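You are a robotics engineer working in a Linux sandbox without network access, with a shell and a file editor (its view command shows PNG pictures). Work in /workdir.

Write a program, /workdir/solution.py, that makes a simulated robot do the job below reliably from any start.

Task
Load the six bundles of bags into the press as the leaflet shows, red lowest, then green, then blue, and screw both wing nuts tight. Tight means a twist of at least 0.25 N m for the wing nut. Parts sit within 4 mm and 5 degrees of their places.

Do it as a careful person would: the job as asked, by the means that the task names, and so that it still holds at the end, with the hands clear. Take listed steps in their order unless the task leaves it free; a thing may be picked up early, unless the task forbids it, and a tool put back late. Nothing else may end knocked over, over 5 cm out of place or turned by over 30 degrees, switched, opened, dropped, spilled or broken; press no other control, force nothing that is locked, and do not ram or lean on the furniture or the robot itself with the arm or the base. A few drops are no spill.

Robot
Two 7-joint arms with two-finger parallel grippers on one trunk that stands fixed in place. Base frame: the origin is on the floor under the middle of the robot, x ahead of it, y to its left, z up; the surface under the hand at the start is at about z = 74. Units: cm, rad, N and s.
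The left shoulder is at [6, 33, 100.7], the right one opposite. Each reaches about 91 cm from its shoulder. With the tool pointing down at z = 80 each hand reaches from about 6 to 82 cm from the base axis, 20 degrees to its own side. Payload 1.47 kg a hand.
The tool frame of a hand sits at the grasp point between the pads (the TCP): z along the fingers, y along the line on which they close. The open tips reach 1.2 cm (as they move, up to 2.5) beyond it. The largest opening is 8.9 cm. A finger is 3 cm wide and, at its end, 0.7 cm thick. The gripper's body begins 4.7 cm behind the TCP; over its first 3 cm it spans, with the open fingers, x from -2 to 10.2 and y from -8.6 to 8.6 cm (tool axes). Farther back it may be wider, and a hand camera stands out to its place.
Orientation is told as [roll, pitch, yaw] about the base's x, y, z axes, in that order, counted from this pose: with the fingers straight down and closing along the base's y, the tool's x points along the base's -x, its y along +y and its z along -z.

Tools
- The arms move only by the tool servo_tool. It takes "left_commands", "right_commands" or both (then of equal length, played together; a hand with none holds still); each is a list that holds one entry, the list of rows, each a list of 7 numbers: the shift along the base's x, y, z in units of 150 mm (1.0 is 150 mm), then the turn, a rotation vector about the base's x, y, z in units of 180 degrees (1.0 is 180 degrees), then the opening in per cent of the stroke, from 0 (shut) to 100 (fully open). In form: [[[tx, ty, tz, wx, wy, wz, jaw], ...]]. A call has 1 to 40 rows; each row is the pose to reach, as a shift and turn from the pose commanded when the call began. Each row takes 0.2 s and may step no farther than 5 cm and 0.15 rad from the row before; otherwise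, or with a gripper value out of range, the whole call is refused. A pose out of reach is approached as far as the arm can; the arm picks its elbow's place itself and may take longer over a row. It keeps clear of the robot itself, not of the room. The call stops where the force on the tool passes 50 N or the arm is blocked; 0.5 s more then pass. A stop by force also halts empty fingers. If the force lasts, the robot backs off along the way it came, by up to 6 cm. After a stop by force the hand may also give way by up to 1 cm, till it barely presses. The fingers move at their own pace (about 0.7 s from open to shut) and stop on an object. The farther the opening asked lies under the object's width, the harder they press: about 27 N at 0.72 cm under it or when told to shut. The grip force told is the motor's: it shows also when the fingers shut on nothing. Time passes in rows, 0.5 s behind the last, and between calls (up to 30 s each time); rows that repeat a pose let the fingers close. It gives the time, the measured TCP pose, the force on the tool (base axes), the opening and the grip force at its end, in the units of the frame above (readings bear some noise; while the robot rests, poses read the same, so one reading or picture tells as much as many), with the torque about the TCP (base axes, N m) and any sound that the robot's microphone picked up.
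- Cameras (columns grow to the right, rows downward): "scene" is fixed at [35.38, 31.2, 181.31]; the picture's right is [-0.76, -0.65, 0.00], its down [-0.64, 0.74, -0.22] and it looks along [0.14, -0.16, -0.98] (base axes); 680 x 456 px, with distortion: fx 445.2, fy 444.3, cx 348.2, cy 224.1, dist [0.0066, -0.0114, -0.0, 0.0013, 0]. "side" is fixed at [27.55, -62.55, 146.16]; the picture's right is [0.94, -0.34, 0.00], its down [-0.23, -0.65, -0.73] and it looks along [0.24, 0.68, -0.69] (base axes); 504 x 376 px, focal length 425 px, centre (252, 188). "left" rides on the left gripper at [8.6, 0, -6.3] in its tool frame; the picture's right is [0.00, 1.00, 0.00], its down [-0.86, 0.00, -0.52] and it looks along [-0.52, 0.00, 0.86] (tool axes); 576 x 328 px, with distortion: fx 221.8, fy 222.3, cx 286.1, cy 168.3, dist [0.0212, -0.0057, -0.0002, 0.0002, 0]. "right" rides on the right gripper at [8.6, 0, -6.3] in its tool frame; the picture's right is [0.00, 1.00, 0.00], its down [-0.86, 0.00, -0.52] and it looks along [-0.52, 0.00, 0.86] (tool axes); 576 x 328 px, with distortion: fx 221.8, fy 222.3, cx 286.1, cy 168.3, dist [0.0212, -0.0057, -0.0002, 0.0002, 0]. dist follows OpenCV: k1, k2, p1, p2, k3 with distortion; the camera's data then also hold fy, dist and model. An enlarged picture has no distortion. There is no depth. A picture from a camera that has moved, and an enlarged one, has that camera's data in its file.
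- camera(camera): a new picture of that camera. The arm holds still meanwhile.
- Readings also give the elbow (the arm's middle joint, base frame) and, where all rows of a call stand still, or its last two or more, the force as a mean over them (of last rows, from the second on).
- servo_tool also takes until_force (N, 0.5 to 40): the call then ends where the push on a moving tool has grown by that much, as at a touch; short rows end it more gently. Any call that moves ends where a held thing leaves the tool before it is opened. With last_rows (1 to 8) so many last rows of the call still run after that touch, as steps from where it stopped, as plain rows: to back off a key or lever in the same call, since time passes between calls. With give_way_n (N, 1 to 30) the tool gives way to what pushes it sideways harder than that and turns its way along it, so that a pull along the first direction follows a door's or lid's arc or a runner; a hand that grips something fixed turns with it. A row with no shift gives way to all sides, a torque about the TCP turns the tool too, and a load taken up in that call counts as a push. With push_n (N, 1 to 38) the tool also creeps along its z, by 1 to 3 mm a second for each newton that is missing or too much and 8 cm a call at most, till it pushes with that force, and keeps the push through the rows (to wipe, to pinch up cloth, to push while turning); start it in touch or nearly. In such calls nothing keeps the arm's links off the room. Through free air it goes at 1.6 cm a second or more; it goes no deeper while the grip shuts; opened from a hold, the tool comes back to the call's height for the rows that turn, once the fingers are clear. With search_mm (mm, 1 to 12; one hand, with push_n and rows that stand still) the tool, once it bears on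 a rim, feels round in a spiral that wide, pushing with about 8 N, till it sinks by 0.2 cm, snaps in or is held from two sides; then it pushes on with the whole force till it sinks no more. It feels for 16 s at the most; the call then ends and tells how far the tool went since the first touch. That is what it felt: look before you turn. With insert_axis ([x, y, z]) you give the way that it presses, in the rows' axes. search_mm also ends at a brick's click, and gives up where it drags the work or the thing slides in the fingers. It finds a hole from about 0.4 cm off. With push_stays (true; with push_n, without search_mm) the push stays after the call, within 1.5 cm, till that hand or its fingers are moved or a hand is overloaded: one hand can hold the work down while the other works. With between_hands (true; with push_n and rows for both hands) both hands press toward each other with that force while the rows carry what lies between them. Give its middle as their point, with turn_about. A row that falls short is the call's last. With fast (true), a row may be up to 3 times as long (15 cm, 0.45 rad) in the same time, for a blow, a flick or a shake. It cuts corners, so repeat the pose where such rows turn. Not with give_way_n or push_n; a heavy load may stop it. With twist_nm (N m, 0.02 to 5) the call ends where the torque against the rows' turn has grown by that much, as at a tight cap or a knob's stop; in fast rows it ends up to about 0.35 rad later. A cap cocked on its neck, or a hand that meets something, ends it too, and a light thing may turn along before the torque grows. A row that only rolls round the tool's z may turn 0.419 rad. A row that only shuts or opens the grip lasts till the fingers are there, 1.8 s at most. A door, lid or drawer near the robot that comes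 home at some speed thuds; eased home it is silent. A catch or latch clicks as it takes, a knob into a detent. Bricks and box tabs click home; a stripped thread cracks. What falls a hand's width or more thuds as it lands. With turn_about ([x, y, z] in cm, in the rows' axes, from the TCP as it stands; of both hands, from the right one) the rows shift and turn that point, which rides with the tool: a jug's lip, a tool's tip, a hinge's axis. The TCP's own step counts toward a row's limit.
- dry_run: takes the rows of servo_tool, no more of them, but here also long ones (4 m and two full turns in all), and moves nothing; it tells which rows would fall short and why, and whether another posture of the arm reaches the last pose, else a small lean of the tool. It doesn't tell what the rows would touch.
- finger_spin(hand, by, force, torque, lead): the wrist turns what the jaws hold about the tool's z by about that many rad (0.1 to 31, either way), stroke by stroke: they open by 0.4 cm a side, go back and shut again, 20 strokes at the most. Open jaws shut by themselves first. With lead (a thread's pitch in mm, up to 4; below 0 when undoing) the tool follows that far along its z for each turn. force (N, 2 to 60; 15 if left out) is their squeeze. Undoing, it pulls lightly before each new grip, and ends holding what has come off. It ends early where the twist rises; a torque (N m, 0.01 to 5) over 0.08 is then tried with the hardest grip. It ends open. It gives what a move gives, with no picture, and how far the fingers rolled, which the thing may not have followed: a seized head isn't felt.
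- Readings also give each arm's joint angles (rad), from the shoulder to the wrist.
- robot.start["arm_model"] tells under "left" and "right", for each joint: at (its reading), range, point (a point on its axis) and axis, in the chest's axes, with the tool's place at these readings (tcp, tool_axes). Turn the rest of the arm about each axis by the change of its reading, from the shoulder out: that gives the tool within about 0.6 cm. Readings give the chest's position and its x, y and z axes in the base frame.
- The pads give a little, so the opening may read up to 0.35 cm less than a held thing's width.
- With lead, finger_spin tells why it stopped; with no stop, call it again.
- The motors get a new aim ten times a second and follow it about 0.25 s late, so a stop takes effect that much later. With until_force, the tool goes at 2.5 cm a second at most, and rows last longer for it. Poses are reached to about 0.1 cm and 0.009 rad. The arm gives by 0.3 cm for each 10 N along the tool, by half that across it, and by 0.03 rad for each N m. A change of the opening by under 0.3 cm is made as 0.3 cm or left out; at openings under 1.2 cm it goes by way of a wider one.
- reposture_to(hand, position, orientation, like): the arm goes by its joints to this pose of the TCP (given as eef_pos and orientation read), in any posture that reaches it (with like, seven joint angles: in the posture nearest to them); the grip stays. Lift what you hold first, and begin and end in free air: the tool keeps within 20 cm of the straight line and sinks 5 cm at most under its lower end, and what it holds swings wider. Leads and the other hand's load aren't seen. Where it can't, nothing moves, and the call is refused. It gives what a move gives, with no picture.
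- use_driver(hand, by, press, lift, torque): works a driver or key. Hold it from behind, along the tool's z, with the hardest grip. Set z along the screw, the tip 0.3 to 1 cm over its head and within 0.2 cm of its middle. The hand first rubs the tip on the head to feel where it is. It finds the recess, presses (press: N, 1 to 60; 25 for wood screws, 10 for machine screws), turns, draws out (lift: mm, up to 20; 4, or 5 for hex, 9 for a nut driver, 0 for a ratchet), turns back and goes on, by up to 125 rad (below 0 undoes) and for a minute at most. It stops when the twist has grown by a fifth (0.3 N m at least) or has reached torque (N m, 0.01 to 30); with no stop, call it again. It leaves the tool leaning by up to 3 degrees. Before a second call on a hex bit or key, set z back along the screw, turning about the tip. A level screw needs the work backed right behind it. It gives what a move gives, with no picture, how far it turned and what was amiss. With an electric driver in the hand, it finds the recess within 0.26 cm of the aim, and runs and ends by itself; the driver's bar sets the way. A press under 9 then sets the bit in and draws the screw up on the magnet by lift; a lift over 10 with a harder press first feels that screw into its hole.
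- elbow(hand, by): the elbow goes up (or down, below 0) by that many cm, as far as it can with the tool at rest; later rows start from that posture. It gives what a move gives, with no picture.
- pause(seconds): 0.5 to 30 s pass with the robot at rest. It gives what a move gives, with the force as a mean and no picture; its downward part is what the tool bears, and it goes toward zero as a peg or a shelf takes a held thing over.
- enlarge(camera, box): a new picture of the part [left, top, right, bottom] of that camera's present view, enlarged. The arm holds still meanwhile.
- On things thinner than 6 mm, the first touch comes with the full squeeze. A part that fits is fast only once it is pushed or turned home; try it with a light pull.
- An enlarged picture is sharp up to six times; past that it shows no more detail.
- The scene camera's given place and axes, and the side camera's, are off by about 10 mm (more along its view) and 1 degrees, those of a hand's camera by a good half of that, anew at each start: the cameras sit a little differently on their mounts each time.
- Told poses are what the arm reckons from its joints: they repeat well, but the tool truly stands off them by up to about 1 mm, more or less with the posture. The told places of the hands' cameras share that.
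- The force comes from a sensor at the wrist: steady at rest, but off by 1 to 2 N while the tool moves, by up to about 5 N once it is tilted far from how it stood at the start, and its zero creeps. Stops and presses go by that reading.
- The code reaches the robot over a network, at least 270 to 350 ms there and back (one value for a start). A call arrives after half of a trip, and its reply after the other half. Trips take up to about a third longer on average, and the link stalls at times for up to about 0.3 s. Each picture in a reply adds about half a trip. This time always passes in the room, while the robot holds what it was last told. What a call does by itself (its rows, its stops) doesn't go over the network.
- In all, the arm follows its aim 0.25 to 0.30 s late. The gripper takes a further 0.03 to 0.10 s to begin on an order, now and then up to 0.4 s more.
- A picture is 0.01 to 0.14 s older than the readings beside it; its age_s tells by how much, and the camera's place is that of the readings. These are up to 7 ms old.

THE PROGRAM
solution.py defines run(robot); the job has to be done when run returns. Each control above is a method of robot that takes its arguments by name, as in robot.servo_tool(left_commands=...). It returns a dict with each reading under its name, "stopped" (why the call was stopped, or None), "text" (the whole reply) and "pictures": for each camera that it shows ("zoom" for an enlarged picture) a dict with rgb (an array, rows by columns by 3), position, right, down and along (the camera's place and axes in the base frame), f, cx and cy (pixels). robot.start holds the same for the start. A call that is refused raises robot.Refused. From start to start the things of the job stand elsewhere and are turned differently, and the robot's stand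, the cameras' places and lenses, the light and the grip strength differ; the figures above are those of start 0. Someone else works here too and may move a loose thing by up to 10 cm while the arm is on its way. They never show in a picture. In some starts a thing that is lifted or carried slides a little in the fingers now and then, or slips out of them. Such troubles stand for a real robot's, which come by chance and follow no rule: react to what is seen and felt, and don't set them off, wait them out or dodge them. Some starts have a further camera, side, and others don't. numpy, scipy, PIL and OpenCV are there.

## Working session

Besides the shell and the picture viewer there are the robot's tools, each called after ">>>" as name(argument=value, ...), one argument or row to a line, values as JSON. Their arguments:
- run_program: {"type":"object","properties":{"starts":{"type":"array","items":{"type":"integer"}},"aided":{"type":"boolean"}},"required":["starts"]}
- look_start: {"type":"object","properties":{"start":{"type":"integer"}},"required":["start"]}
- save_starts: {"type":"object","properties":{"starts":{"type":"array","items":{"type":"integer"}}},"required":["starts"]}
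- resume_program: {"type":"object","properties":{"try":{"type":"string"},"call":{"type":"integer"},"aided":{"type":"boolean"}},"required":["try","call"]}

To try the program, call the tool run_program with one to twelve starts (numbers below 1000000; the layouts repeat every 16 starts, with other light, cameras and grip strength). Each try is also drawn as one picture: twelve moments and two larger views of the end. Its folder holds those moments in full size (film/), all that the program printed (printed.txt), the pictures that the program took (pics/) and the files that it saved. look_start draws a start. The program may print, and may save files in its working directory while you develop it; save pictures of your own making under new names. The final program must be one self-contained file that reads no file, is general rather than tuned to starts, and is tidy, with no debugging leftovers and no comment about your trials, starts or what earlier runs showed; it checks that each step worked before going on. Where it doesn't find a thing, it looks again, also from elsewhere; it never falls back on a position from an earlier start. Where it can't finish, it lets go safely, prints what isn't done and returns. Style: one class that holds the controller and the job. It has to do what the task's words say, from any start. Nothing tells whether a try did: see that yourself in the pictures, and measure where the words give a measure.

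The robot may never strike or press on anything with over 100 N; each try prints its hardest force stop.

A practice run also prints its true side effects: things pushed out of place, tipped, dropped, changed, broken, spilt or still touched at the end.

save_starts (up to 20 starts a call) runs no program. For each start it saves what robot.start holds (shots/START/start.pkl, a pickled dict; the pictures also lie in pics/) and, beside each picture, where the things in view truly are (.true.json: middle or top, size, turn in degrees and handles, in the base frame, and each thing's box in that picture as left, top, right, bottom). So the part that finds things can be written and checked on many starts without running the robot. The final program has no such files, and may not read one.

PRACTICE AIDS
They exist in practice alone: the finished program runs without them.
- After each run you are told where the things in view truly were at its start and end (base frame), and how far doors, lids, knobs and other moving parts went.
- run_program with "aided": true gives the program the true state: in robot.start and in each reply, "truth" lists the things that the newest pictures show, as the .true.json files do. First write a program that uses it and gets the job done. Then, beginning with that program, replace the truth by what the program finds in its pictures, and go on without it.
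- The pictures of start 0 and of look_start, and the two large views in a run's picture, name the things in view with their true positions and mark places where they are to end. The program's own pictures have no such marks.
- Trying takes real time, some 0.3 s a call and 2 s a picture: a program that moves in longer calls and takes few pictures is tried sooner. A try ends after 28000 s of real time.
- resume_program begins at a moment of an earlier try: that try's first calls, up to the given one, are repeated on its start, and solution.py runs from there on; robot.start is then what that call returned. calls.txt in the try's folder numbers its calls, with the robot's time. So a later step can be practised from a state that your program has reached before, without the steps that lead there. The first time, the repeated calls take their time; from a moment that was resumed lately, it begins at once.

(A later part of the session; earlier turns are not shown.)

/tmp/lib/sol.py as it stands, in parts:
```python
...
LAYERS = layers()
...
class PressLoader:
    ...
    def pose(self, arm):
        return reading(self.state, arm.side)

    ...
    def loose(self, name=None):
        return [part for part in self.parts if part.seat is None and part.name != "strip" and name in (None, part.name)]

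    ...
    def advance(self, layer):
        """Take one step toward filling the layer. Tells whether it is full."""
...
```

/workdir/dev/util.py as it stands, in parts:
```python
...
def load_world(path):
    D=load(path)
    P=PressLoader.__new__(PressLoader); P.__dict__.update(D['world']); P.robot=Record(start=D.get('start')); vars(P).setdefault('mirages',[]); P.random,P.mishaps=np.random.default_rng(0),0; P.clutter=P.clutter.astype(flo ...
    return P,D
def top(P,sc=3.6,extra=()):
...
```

```bash
cd /workdir; cat src/h_nuts.py src/i_job.py; cat dev/h.py dev/f1.py; cat dev/build.sh
```

```text
    # ------------------------------------------------------------ turning the wing nuts

    def way_to_nut(self, nut):
        """The arm that can best turn a nut on its rod, with its way down to it."""
        place, things, options = (self.bed.pose @ nut.seat)[:3, 3] + UP * OVER_NUT, self.things(nut), []

        def work_out(arm, side):
            hands = [frame(place, tool_axes(side - roll))[None] for roll in (0, -2.2, 0, 1.7)]
            way = self.way_finder(arm, hands[0], 5.5, AROUND_WINGS, things)[1](0)
            if way.cost == np.inf:
                return way
            (path,), (cost,) = self.follow(arm, way.path[-1:], hands, (8, 8, 6))
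            room = self.arm_clearance(arm, path, things).min()
            cost += max(self.hand_risk(hand, AROUND_WINGS, things) for hand in forward(arm.chain, path[8::2])[0])
            return Record(arm=arm, way=way, cost=way.cost + cost + 0.5 * max(0, 4 - room) if room > 1.2 else np.inf)

        for arm, aside in product(self.arms, (0, 0.4, -0.4)):
            options.append((abs(aside), partial(work_out, arm, bearing(place - arm.chain.points[0]) + aside)))
        plan = self.cheapest(options)
        if not plan:
            raise Mishap("there is no way to reach a wing nut")
        return plan.arm, plan.way

    def measure_nut(self, arm, nut):
        """See how high a nut is on its rod and which way its wings point."""
        view, best = self.look_at(arm, nut), Record(support=0.0)
        for yaw in np.array([0, 30, -30, 60, -60, 90]) * DEG:
            seen = fit([view], KINDS["nut"].shape, nut.pose @ flat(0, 0, 0, yaw), [0.15, 0.15, 0.2, DEG, DEG, 12 * DEG],
                       blockers=self.things(nut))
            best = max(best, seen, key=lambda each: each.support)
            if best.support > 0.8:
                break
        if best.support < 0.6:
            raise Mishap("a wing nut can't be made out on its rod")
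        nut.pose = flat(*best.pose[:3, 3], bearing(best.pose[:3, 0]))

    def rolled(self, arm):
        """How far the hand has rolled clockwise from the middle of its range."""
        return wrap(bearing(arm.way.goal[:3, 0]) - bearing(self.pose(arm)[:3, 0]))

    def roll_to(self, arm, roll, pace, **options):
        angle = roll - self.rolled(arm)
        count = min(38, int(abs(angle) / pace) + 1)
        shares = np.r_[np.arange(1, count + 1) / count, 1]
        return self.play(arm, [(np.zeros(3), -UP * angle * share, arm.opening) for share in shares], **options)

    def straddle(self, arm, nut):
        """Bring the open fingers to either side of the nut's hub, rolled back for a stroke."""
        wings = wrap(bearing(arm.way.goal[:3, 0]) - bearing(nut.pose[:3, 0]) + 0.6, np.pi) - 0.6
        self.roll_to(arm, wings, 0.35)
        self.measure_nut(arm, nut)
        side = bearing(self.pose(arm)[:3, 0])
        side += wrap(bearing(nut.pose[:3, 0]) - side, np.pi)
        if self.feel(arm, frame(nut.pose[:3, 3] + UP * OVER_NUT, tool_axes(side))) > 0.3:
            raise Mishap("the fingers don't fit around a wing nut")

    def stroke(self, arm, nut):
        """Turn the nut as far as the wrist goes, or till it is tight. Gives the angle, and whether it is tight."""
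        grip, begin, unloaded, tight = inverse(self.pose(arm)) @ nut.pose, self.rolled(arm), self.twist(arm), False
        try:
            self.set_opening(arm, 0.9)
            if not 1.5 < self.gap(arm) < 2.3:
                raise Mishap("the fingers don't hold a wing nut by its hub")
            for _ in range(4):
                if tight or self.rolled(arm) > np.pi / 2 - 0.1 or not self.roll_to(arm, np.pi / 2, 0.1, push_n=2.5, twist_nm=0.2):
                    break
                tight = any(self.nudge(arm) - unloaded > TIGHT for _ in range(10))
            return self.rolled(arm) - begin, tight
        finally:
            nut.pose = self.pose(arm) @ grip
            self.set_opening(arm, AROUND_WINGS)

    def nudge(self, arm):
        """Roll on by a hair. Gives the twist that the hand then bears at rest."""
        self.play(arm, [(np.zeros(3), -UP * 0.013, arm.opening)] * 3)
        say("twist", round(self.twist(arm), 3), "at", round(self.rolled(arm), 3))
        return self.twist(arm)

    def twist(self, arm):
        return self.state[f"{arm.side}_ft_torque"][2]

    def screw(self, nut):
        """Run a nut down to its seat, or a turn farther if it is there. Gives the angle, and whether it is tight."""
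        arm, way = self.way_to_nut(nut)
        self.descend(arm, way, AROUND_WINGS)
        self.measure_nut(arm, nut)
        total, tight, top = 0.0, False, nut.pose[2, 3]
        for _ in range(18):
            self.straddle(arm, nut)
            height = nut.pose[2, 3] - TABLE - nut.seat[2, 3]
            say("nut height", round(height, 2), "turned", round(total, 2))
            if total > 5 and height < 0.03:
                break
            angle, tight = self.stroke(arm, nut)
            total += angle
            if tight:
                break
        self.withdraw(arm)
        if total > 25 and top - nut.pose[2, 3] < 0.2:
            raise Mishap("a wing nut does not run down its rod")
        return total, tight

    # ------------------------------------------------------------ the job

    def held(self):
        return [arm.load for arm in self.arms if arm.load]

    def set_down(self, part):
        plan = self.best_plan([part], self.table_places(part))
        if not plan:
            raise Mishap(f"there is no place to put the {part.name}")
        self.deliver(plan)

    def clear_around_press(self):
        """Set aside a part that the growing stack would put out of reach. Tells whether there was none."""
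        for part in self.held():
            self.set_down(part)
        for part in self.loose():
            if np.linalg.norm((part.pose - self.bed.pose)[:2, 3]) < 28 and part.moves < 2:
                others, stack = self.things_when_due(part)
                effort = self.pick_cost(part.name, part.pose, others + stack)
                if effort >= EASY and effort > self.pick_cost(part.name, part.pose, others) + 0.5 and self.make_way(part):
                    return False
        return True

    def advance(self, layer):
        """Take one step toward filling the layer. Tells whether it is full."""
        held, places = self.held(), self.places_in(layer)
        fallen = [part for part in self.loose()
                  if beside(KINDS["bed"].shape, self.bed.pose, apply(part.pose, KINDS[part.name].shape.points), -0.3).any()]
        if held:
            plan = places and held[0].name == layer.name and self.best_plan(held, places)
            self.deliver(plan) if plan else self.set_down(held[0])
        elif fallen and not (places and fallen[0].name == layer.name):
            if not self.make_way(fallen[0]):
                raise Mishap(f"a {fallen[0].name} can't be taken off the press")
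        elif places and not self.loose(layer.name):
            raise Mishap(f"a {layer.name} is missing")
        elif places:
            self.bring(fallen[:1] or self.loose(layer.name), places)
        return not self.free_seats(layer)

    def tighten(self):
        """Work on the wing nuts by turns, which keeps the beam level. Tells whether both are tight."""
        nuts = [part for part in self.stack if part.name == "nut"]
        nut, other = nuts[::-1] if self.visits % 2 == 0 else nuts
        angle, nut.tight = self.screw(nut)
        self.visits += 1
        say("visit", round(angle, 2), nut.tight)
        return nut.tight and other.tight and angle < 0.7

    def persist(self, step, tries):
        """Repeat a step till it tells that its work is done, getting over mishaps on the way."""
        trouble, self.mishaps = None, 0
        for _ in range(tries):
            if self.state["time_s"] > PATIENCE:
                raise Mishap("it takes too long")
            try:
                if trouble and self.clutter is not None:
                    self.recover()
                trouble = None
                if step():
                    return
            except Mishap as mishap:
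                print(f"Trouble: {mishap}.")
                say("MISHAP", mishap)
                trouble, self.mishaps = mishap, self.mishaps + 1
                if self.mishaps > 11:
                    break
        raise trouble or Mishap("nothing that was tried has helped")

    def leave(self):
        """Put down what is held, and take the hands away from the work."""
        for arm in self.arms:
            with suppress(Mishap):
                self.withdraw(arm)
                if self.holds(arm):
                    self.set_down(arm.load)
            with suppress(Mishap):
                if self.holds(arm):
                    above = self.pose(arm)
                    self.move(arm, shifted(above, UP * (TABLE - above[2, 3])), pace=0.8, until_force=2.5)
                    self.set_opening(arm, arm.hold.width + 0.6)
                    self.move(arm, above)
            arm.load = None
            with suppress(Mishap):
                self.park(arm)

    def run(self):
        steps = [("finding the parts", self.survey, 3), ("making room around the press", self.clear_around_press, 16),
                 *((f"loading the {layer.name} layer", partial(self.advance, layer), 26) for layer in LAYERS),
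                 ("tightening the wing nuts", self.tighten, 16)]
        for number, (_, step, tries) in enumerate(steps):
            try:
                self.persist(step, tries)
            except Mishap as mishap:
                if step != self.clear_around_press:
                    print(f"Giving up, as {mishap}. Not done: {', '.join(name for name, *_ in steps[number:])}.")
                    break
        else:
            print("The press is loaded and both wing nuts are tight.")
        self.leave()


def run(robot):
    PressLoader(robot).run()


# ---- dev harness: logs calls and fits, dumps the world after each step
import pickle, time, traceback, os, sys, json
np.set_printoptions(precision=2, suppress=True, linewidth=170)
TN={'press bed':'bed','press board':'board','top board':'top board','press beam':'beam','red banded bundle':'red bundle','green banded bundle':'green bundle','blue banded bundle':'blue bundle','rubber buffer':'buffer','washer':'washer','wing nut':'nut'}
class Counting:
    limit = 1100
    def __init__(s, robot, start, n): s.r, s.start, s.n, s.truth, s.Refused, s.quiet = robot, start, n, None, robot.Refused, True
    def __getattr__(s, k):
        f = getattr(s.r, k)
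        def g(**kw):
            try: r = f(**kw)
            except s.Refused as e:
                say('REFUSED', k, e, {a: np.round(b, 2).tolist() if not isinstance(b, str) else b for a, b in kw.items() if 'commands' not in a}); raise
            s.n += 1
            if s.n > s.limit: raise RuntimeError('call limit')
            if 'truth' in r and r['truth']: s.truth = r['truth']
            opts = {a: b for a, b in kw.items() if 'commands' not in a and a not in ('position', 'orientation', 'like')}
            side = kw.get('hand') or ('left' if 'left_commands' in kw else 'right')
            line = f"{s.n} {k} {opts}"
            if side + '_eef_pos' in r:
                line += f" t={r['time_s']} {side[0]} p={np.array(r[side+'_eef_pos'])} F={np.array(r[side+'_ft_force'])} T={np.array(r[side+'_ft_torque'])} gap={r[side+'_finger_gap']} g={r[side+'_grip_force']}"
            if r.get('stopped'): line += f" STOP {r['stopped']}"
            extra = [l for l in r.get('text', '').split('\n') if l and not l.startswith(('left_', 'right_', 'time_s', 'chest'))]
            open('log.txt', 'a').write(line + '\n' + ''.join('      | ' + l[:300] + '\n' for l in extra if k not in ('camera', 'enlarge')))
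            return r
        return g
def say(*a):
    line = ' '.join(str(x) for x in a); open('log.txt', 'a').write('## ' + line + '\n')
def ft(P, arm): return np.array(P.state[arm.side + '_ft_force']), np.array(P.state[arm.side + '_ft_torque'])
def p6(T): return f'{T[:3,3]} {np.degrees(turn_of(T[:3,:3])).round(1)}'
import types
def convert(x, to, memo):
    if id(x) in memo: return memo[id(x)]
    if isinstance(x, (Record, types.SimpleNamespace)):
        y = memo[id(x)] = to(); vars(y).update({k: convert(v, to, memo) for k, v in vars(x).items()}); return y
    if type(x) in (list, tuple): return type(x)(convert(v, to, memo) for v in x)
    if type(x) is dict: return {k: convert(v, to, memo) for k, v in x.items()}
    return x
def save(obj, path): pickle.dump(convert(obj, types.SimpleNamespace, {}), open(path, 'wb'))
def load(path): return convert(pickle.load(open(path, 'rb')), Record, {})
def dump(P, tag=''):
    d = {k: v for k, v in P.__dict__.items() if k != 'robot' and not callable(v)}
    if d['clutter'] is not None: d['clutter'] = d['clutter'].astype(np.float16)
    d['state'] = {k: v for k, v in d['state'].items() if k != 'pictures'}
    save(dict(world=d, start={k: v if k != 'pictures' else {n: {a: b[:] if a == 'x' else b if a != 'rgb' else np.zeros(b.shape[:2] + (0,)) for a, b in pic.items()} for n, pic in v.items()} for k, v in P.robot.start.items()}), f'w{P.robot.n:04d}.pkl')
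    say('dump', P.robot.n, tag)
def restore(robot, path, n):
    D = load(path)
    P = PressLoader.__new__(PressLoader); P.__dict__.update(D['world'])
    for a in P.arms:
        vars(a).setdefault('bed', P.bed.pose)
    vars(P).setdefault('mirages', []); P.random, P.mishaps = np.random.default_rng(0), 0; P.clutter = P.clutter.astype(float)
    P.robot = Counting(robot, D['start'], n)
    P.state = P.robot.pause(seconds=0.5)
    return P
def instrument(P, keep=True):
    global fit
    plain = fit
    def logged(views, shape, pose, spread, axes=np.eye(3), blockers=(), searches=(1, 0.3)):
        r = plain(views, shape, pose, spread, axes, blockers, searches)
        name = next((k for k, v in KINDS.items() if v.shape is shape), 'rods')
        mid = apply(r.pose, shape.middle); t = ''
        tr = [x for x in (P.robot.truth or []) if TN.get(x.get('name')) == name and 'centre' in x]
        if tr:
            x = min(tr, key=lambda x: np.linalg.norm(np.array(x['centre']) - mid))
            t = f" vs truth {mid - np.array(x['centre'])} yaw {np.degrees(bearing(r.pose[:3,0])):.1f}/{x.get('yaw')}"
        say(f'fit {name} sup {r.support:.2f} n {r.points} moved {mid - apply(pose, shape.middle)} {np.degrees(turn_of(r.pose[:3,:3] @ pose[:3,:3].T)).round(1)}{t}')
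        if keep:
            os.makedirs('fits', exist_ok=True); v = views[0]
            k = len(os.listdir('fits'))
            save(dict(view=Record(rgb=v.rgb, focal=v.focal, centre=v.centre, pose=v.pose, blockers=v.blockers), name=name, pose=pose, spread=spread, axes=axes, blockers=list(blockers), result=r), f'fits/{P.robot.n:04d}_{k}.pkl')
        return r
    fit = logged
def fill(P, layers):
    for layer in layers:
        fails = 0
        for _ in range(16):
            if not P.free_seats(layer): break
            try:
                P.advance(layer); dump(P, layer.name); P.mishaps = 0
            except Mishap as e:
                say('MISHAP', e); print(P.robot.n, 'MISHAP', e); fails += 1; P.mishaps += 1
                if fails > 5: raise
                P.recover(); dump(P, 'recovered')

def run(robot):
    P = PressLoader(Counting(robot, robot.start, 0)); P.robot.limit = 1150
    for name in ('survey', 'clear_around_press', 'advance', 'tighten', 'recover'):
        def wrapped(*a, plain=getattr(P, name), name=name):
            r = plain(*a); dump(P, name + ' ' + ' '.join(x.name for x in a))
            if name == 'survey': instrument(P)
            return r
        setattr(P, name, wrapped)
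    try: P.run()
    except Exception:
        say(traceback.format_exc()); print(traceback.format_exc()[-400:])
    print('calls', P.robot.n, 'time', P.state['time_s'])
#!/bin/bash
# build.sh [extra dev files...]: concatenates src/*.py (+ extras) into solution.py and /tmp/lib/sol.py
cd /workdir; mkdir -p /tmp/lib; cat src/*.py > /tmp/lib/sol.py; cat src/*.py "$@" > solution.py; python -m py_compile solution.py && rm -rf __pycache__ && wc -l solution.py
```

```bash
cd /workdir; cat dev/cr.py; cat dev/lg; cat dev/p10.py; ls runs/020_start47 | head -50; grep -n "MISHAP\|dump" runs/020_start47/log.txt | tail -20
```

```text
from util import *
import sol; sol.say=print
def world(run,n): return load_world([f for f in sorted(glob.glob(f'/workdir/runs/{run}/w*.pkl')) if int(f[-8:-4])<=n][-1])[0]
def view(run,n,P):
    side=[int('right' in l.split()[3]) for l in open(f'/workdir/runs/{run}/log.txt') if l.startswith(f'{n} ')][0]
    v=load(sorted(glob.glob(f'/workdir/runs/{run}/fits/{n:04d}_*.pkl'))[0])['view']
    return make_view(dict(rgb=v.rgb,f=v.focal[0],fy=v.focal[1],cx=v.centre[0]+.5,cy=v.centre[1]+.5),v.pose,P.arms[side].gain,v.blockers)
if __name__=='__main__':
  ims=[]
  for run,name,calls in (('022_start37','nut',(570,580,603)),('022_start36','board',(242,245,277))):
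    for n in calls:
        P=world(run,n); v=view(run,n,P); part=P.loose(name)[0]; t=time.time()
        r=P.resting(name,part.pose,[v],P.things(part)); print(run,n,round(r.support,2),apply(r.pose,KINDS[name].shape.middle),r.pose[2,:3],round(time.time()-t,1))
        ims.append(draw(v,[(KINDS[name].shape,r.pose)],1)[:,80:500])
    part.pose=r.pose; L=[l for l in LAYERS if l.name==name][-1]; t=time.time()
    pl=P.best_plan([part],P.places_in(L)); print('plan',pl and (pl.cost,pl.pick.goal[:3,2],pl.put.goal[:3,2]),time.time()-t)
  cv2.imwrite('/tmp/a.png',grid(ims,3))
#!/bin/bash
# lg run [from] [to]: compact log
f=/workdir/runs/$1/log.txt; grep -v "joints allow\||  *stopped in row" $f | awk -v a=${2:-0} -v b=${3:-99999} '{ if ($1+0>0) n=$1+0; if (n>=a && n<=b) print }' | sed -e "s/servo_tool //; s/STOP stopped in row \([0-9]*\) ([a-z]* hand): the force on the tool changed by as much.*/TOUCH r\1/; s/  */ /g; s/{} //; s/'//g" | cut -c1-${W:-190}
from util import *
import sol; sol.say=print
P,D=load_world(sorted(glob.glob('/workdir/runs/020_start41/w*.pkl'))[-1])
print([p.name for p in P.stack][-3:], [a.load and a.load.name for a in P.arms])
for a in P.arms: a.load=None
for L in LAYERS[-3:]:
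    if P.loose(L.name) and P.free_seats(L):
        t=time.time(); pl=P.best_plan(P.loose(L.name),P.places_in(L)); print(L.name, pl and (pl.cost, pl.put.aside, pl.put.goal[:3,2]), time.time()-t)
P.play=lambda arm,steps,**o: print(np.array([s[0][2] for s in steps]).round(2))
a=P.arms[0]; h=P.pose(a)
P.sink(a,shifted(h,-UP*16.5),0.1,[14,9.07]); P.sink(a,shifted(h,-UP*8),0.6,[]); P.sink(a,shifted(h,-UP*8.2),0.1,[5.7,.77]); P.sink(a,shifted(h,-UP*4),0.1,[1.5])
print(P.eased(a,h,P.wrench(a)+(1,0,0,10))-h)
calls.txt
film
film.png
fits
log.txt
pics
printed.txt
solution.py
w0033.pkl
w0051.pkl
w0069.pkl
w0091.pkl
w0106.pkl
w0119.pkl
w0134.pkl
w0145.pkl
w0167.pkl
w0189.pkl
w0211.pkl
w0233.pkl
w0255.pkl
w0268.pkl
w0280.pkl
w0307.pkl
w0330.pkl
w0342.pkl
w0364.pkl
w0414.pkl
w0415.pkl
w0416.pkl
w0417.pkl
w0418.pkl
w0419.pkl
w0420.pkl
w0421.pkl
w0422.pkl
707:## dump 342 advance beam
755:## dump 364 advance beam
878:## dump 414 advance buffer
879:## MISHAP there is no way to fetch a buffer
881:## dump 415 recover 
882:## MISHAP there is no way to fetch a buffer
884:## dump 416 recover 
885:## MISHAP there is no way to fetch a buffer
887:## dump 417 recover 
888:## MISHAP there is no way to fetch a buffer
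890:## dump 418 recover 
891:## MISHAP there is no way to fetch a buffer
893:## dump 419 recover 
894:## MISHAP there is no way to fetch a buffer
896:## dump 420 recover 
897:## MISHAP there is no way to fetch a buffer
899:## dump 421 recover 
900:## MISHAP there is no way to fetch a buffer
902:## dump 422 recover 
903:## MISHAP there is no way to fetch a buffer
```

```bash
cd /workdir; grep -n "MISHAP\|dump" runs/022_start41/log.txt | tail -40; df -h /workdir | tail -1; du -sh runs
```

```text
126:## dump 78 advance red bundle
175:## dump 102 advance red bundle
234:## dump 128 advance board
282:## dump 151 advance green bundle
331:## dump 175 advance green bundle
378:## dump 198 advance board
419:## dump 219 advance blue bundle
439:## MISHAP the nut is not where it was
473:## dump 234 recover 
499:## dump 248 advance blue bundle
523:## dump 260 advance blue bundle
564:## dump 281 advance blue bundle
611:## dump 303 advance blue bundle
636:## dump 316 advance blue bundle
660:## dump 328 advance blue bundle
707:## dump 350 advance blue bundle
755:## dump 374 advance top board
802:## dump 397 advance beam
850:## dump 420 advance buffer
898:## dump 443 advance buffer
956:## dump 469 advance washer
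1002:## dump 491 advance washer
1032:## MISHAP stopped (right hand): the held thing left the tool; the commanded pose is now the measured one
1064:## dump 509 recover 
1115:## dump 532 advance nut
1124:## MISHAP the nut is not where it was
1156:## dump 543 recover 
1163:## MISHAP the nut is not where it was
1195:## dump 552 recover 
1202:## MISHAP the nut is not where it was
1234:## dump 561 recover 
1241:## MISHAP the nut is not where it was
1273:## dump 570 recover 
1280:## MISHAP the nut is not where it was
1312:## dump 579 recover 
1319:## MISHAP the nut is not where it was
1351:## dump 588 recover 
1358:## MISHAP the nut is not where it was
1390:## dump 597 recover 
1397:## MISHAP the nut is not where it was
/dev/vda        252G   17G   65G  21% /
15G	runs
```

```bash
cd /workdir; dev/build.sh dev/h.py dev/f1.py; cat dev/util.py; cat > dev/p11.py <<'E'
from util import *
import sol; sol.say=print
P,D=load_world('/workdir/runs/020_start47/w0415.pkl')
print(P.bed.pose[:3,3], [(p.name,p.pose[:3,3].round(1),p.pose[2,2].round(1)) for p in P.loose()])
part=P.loose('buffer')[0]
P.carry=lambda plan: print('CARRY',plan.part.name,plan.arm.side,plan.cost,plan.place.pose[:3,3])
P.drag=lambda plan: print('DRAG',plan.part.name,plan.arm.side,plan.cost,plan.shift)
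L=[l for l in LAYERS if l.name=='buffer'][0]
t=time.time()
try: P.advance(L)
except Mishap as e: print(e)
print(time.time()-t)
cv2.imwrite('/tmp/a.png',top(P) if callable(top) else None)
E
cd dev && PYTHONPATH=/tmp/lib:. python p11.py
```

```text
1950 solution.py
import sys,pickle,glob,json,time
sys.path.insert(0,'/tmp/lib')
from sol import *
np.set_printoptions(precision=3,suppress=True,linewidth=170)
def mkv(pic,D=np.eye(4)):
    img=pic['rgb']; fy=pic.get('fy',pic['f'])
    if pic.get('dist') is not None:
        K=np.array([[pic['f'],0,pic['cx']-.5],[0,fy,pic['cy']-.5],[0,0,1]])
        mx,my=cv2.initUndistortRectifyMap(K,np.array(pic['dist'],float),None,K,img.shape[1::-1],cv2.CV_32FC1)
        img=cv2.remap(img,mx,my,cv2.INTER_CUBIC,borderMode=cv2.BORDER_REPLICATE)
    told=frame(pic['position'],Rotation.from_matrix(np.c_[pic['right'],pic['down'],pic['along']]).as_matrix())
    return Record(rgb=img,focal=np.array([pic['f'],fy]),centre=np.array([pic['cx'],pic['cy']])-.5,told=told,pose=told@D,blockers=[])
def draw(v,items,sc=1,blockers=()):
    im=cv2.resize(v.rgb[:,:,::-1],None,fx=sc,fy=sc,interpolation=cv2.INTER_CUBIC).copy()
    for m,T in items:
        for u in (outline_in_view(v,m,T,np.eye(3),blockers).pixels+.5)*sc:
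            im[max(0,int(u[1]-.5)):int(u[1]+1.5),max(0,int(u[0]-.5)):int(u[0]+1.5)]=(255,0,255)
    return im
def grid(ims,cols):
    H=max(i.shape[0] for i in ims); W=max(i.shape[1] for i in ims)
    M=np.zeros(((len(ims)+cols-1)//cols*H,cols*W,3),np.uint8)
    for k,i in enumerate(ims): M[k//cols*H:k//cols*H+i.shape[0],k%cols*W:k%cols*W+i.shape[1]]=i
    return M
def ps(T): return f'{T[:3,3]} {np.degrees(Rotation.from_matrix(T[:3,:3]).as_euler("xyz")).round(2)}'
def p6(T): return f'{T[:3,3]} {np.degrees(turn_of(T[:3,:3])).round(2)}'
NAMES={'press bed':'bed','press board':'board','top board':'top board','press beam':'beam','red banded bundle':'red bundle','green banded bundle':'green bundle','blue banded bundle':'blue bundle','rubber buffer':'buffer','washer':'washer','wing nut':'nut'}
import types
def convert(x, to, memo):
    if id(x) in memo: return memo[id(x)]
    if isinstance(x, (Record, types.SimpleNamespace)):
        y = memo[id(x)] = to(); vars(y).update({k: convert(v, to, memo) for k, v in vars(x).items()}); return y
    if type(x) in (list, tuple): return type(x)(convert(v, to, memo) for v in x)
    if type(x) is dict: return {k: convert(v, to, memo) for k, v in x.items()}
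    return x
def save(obj, path): pickle.dump(convert(obj, types.SimpleNamespace, {}), open(path, 'wb'))
def load(path): return convert(pickle.load(open(path, 'rb')), Record, {})
def load_world(path):
    D=load(path)
    P=PressLoader.__new__(PressLoader); P.__dict__.update(D['world']); P.robot=Record(start=D.get('start')); vars(P).setdefault('mirages',[]); P.random,P.mishaps=np.random.default_rng(0),0; P.clutter=P.clutter.astype(float); [vars(p).setdefault('moves',0) for p in P.parts]; [vars(a).setdefault('bed',P.bed.pose) for a in P.arms]
    return P,D
def top(P,sc=3.6,extra=()):
    H=(P.clutter<0).sum(2)
    im=cv2.applyColorMap(np.clip(H*5,0,255).astype(np.uint8),cv2.COLORMAP_JET); im[H==0]=255
    im=cv2.resize(im[::-1,::-1],None,fx=sc,fy=sc,interpolation=cv2.INTER_NEAREST).copy()
    px=lambda p: np.c_[(ROOM_HIGH[1]-.5-p[:,1])*sc,(ROOM_HIGH[0]-.5-p[:,0])*sc].astype(np.int32)
    col=dict(slate=(120,100,80),wood=(100,170,220),teal=(150,150,0),yellow=(0,210,230),red=(0,0,255),green=(0,170,0),blue=(255,0,0),black=(0,0,0),white=(160,160,160),brass=(0,110,170))
    for p in P.parts:
        for h in KINDS[p.name].shape.hulls: cv2.fillConvexPoly(im,cv2.convexHull(px(apply(p.pose,h))),col[KINDS[p.name].colour])
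    for sh,T in extra:
        for h in sh.hulls: cv2.polylines(im,[cv2.convexHull(px(apply(T,h)))],True,(255,0,255))
    for e in P.edges:
        n=e[:3]; t=np.cross(UP,n); a=px(np.array([n*e[3]-200*t,n*e[3]+200*t])); cv2.line(im,tuple(map(int,a[0])),tuple(map(int,a[1])),(0,0,0))
    return im[:,int(20*sc):]
def remask(P,views):
    out=[]
    for k,v in enumerate(views):
        arm=P.arms[getattr(v,'arm',int(k>=len(views)//2))]
        w=make_view(dict(rgb=v.rgb,f=v.focal[0],fy=v.focal[1],cx=v.centre[0]+.5,cy=v.centre[1]+.5),v.pose,arm.gain,v.blockers); out.append(w)
    return outTraceback (most recent call last):
  File "/workdir/dev/p11.py", line 1, in <module>
    from util import *
  File "/workdir/dev/util.py", line 3, in <module>
    from sol import *
  File "/tmp/lib/sol.py", line 12, in <module>
    import cv2
ModuleNotFoundError: No module named 'cv2'
```

```bash
cd /workdir/dev; echo $PYTHONPATH; python p11.py
```

```text
[64.368  4.445 74.   ] [('washer', array([ 74. , -11.9,  75.8]), np.float64(1.0)), ('washer', array([ 74.2, -17.7,  75.8]), np.float64(1.0)), ('nut', array([ 64. , -36. ,  74.9]), np.float64(0.0)), ('nut', array([ 50.6, -29.8,  75. ]), np.float64(-0.0)), ('buffer', array([76.8, -3.3, 74. ]), np.float64(1.0))]
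there is no way to fetch a buffer
11.819346189498901
```

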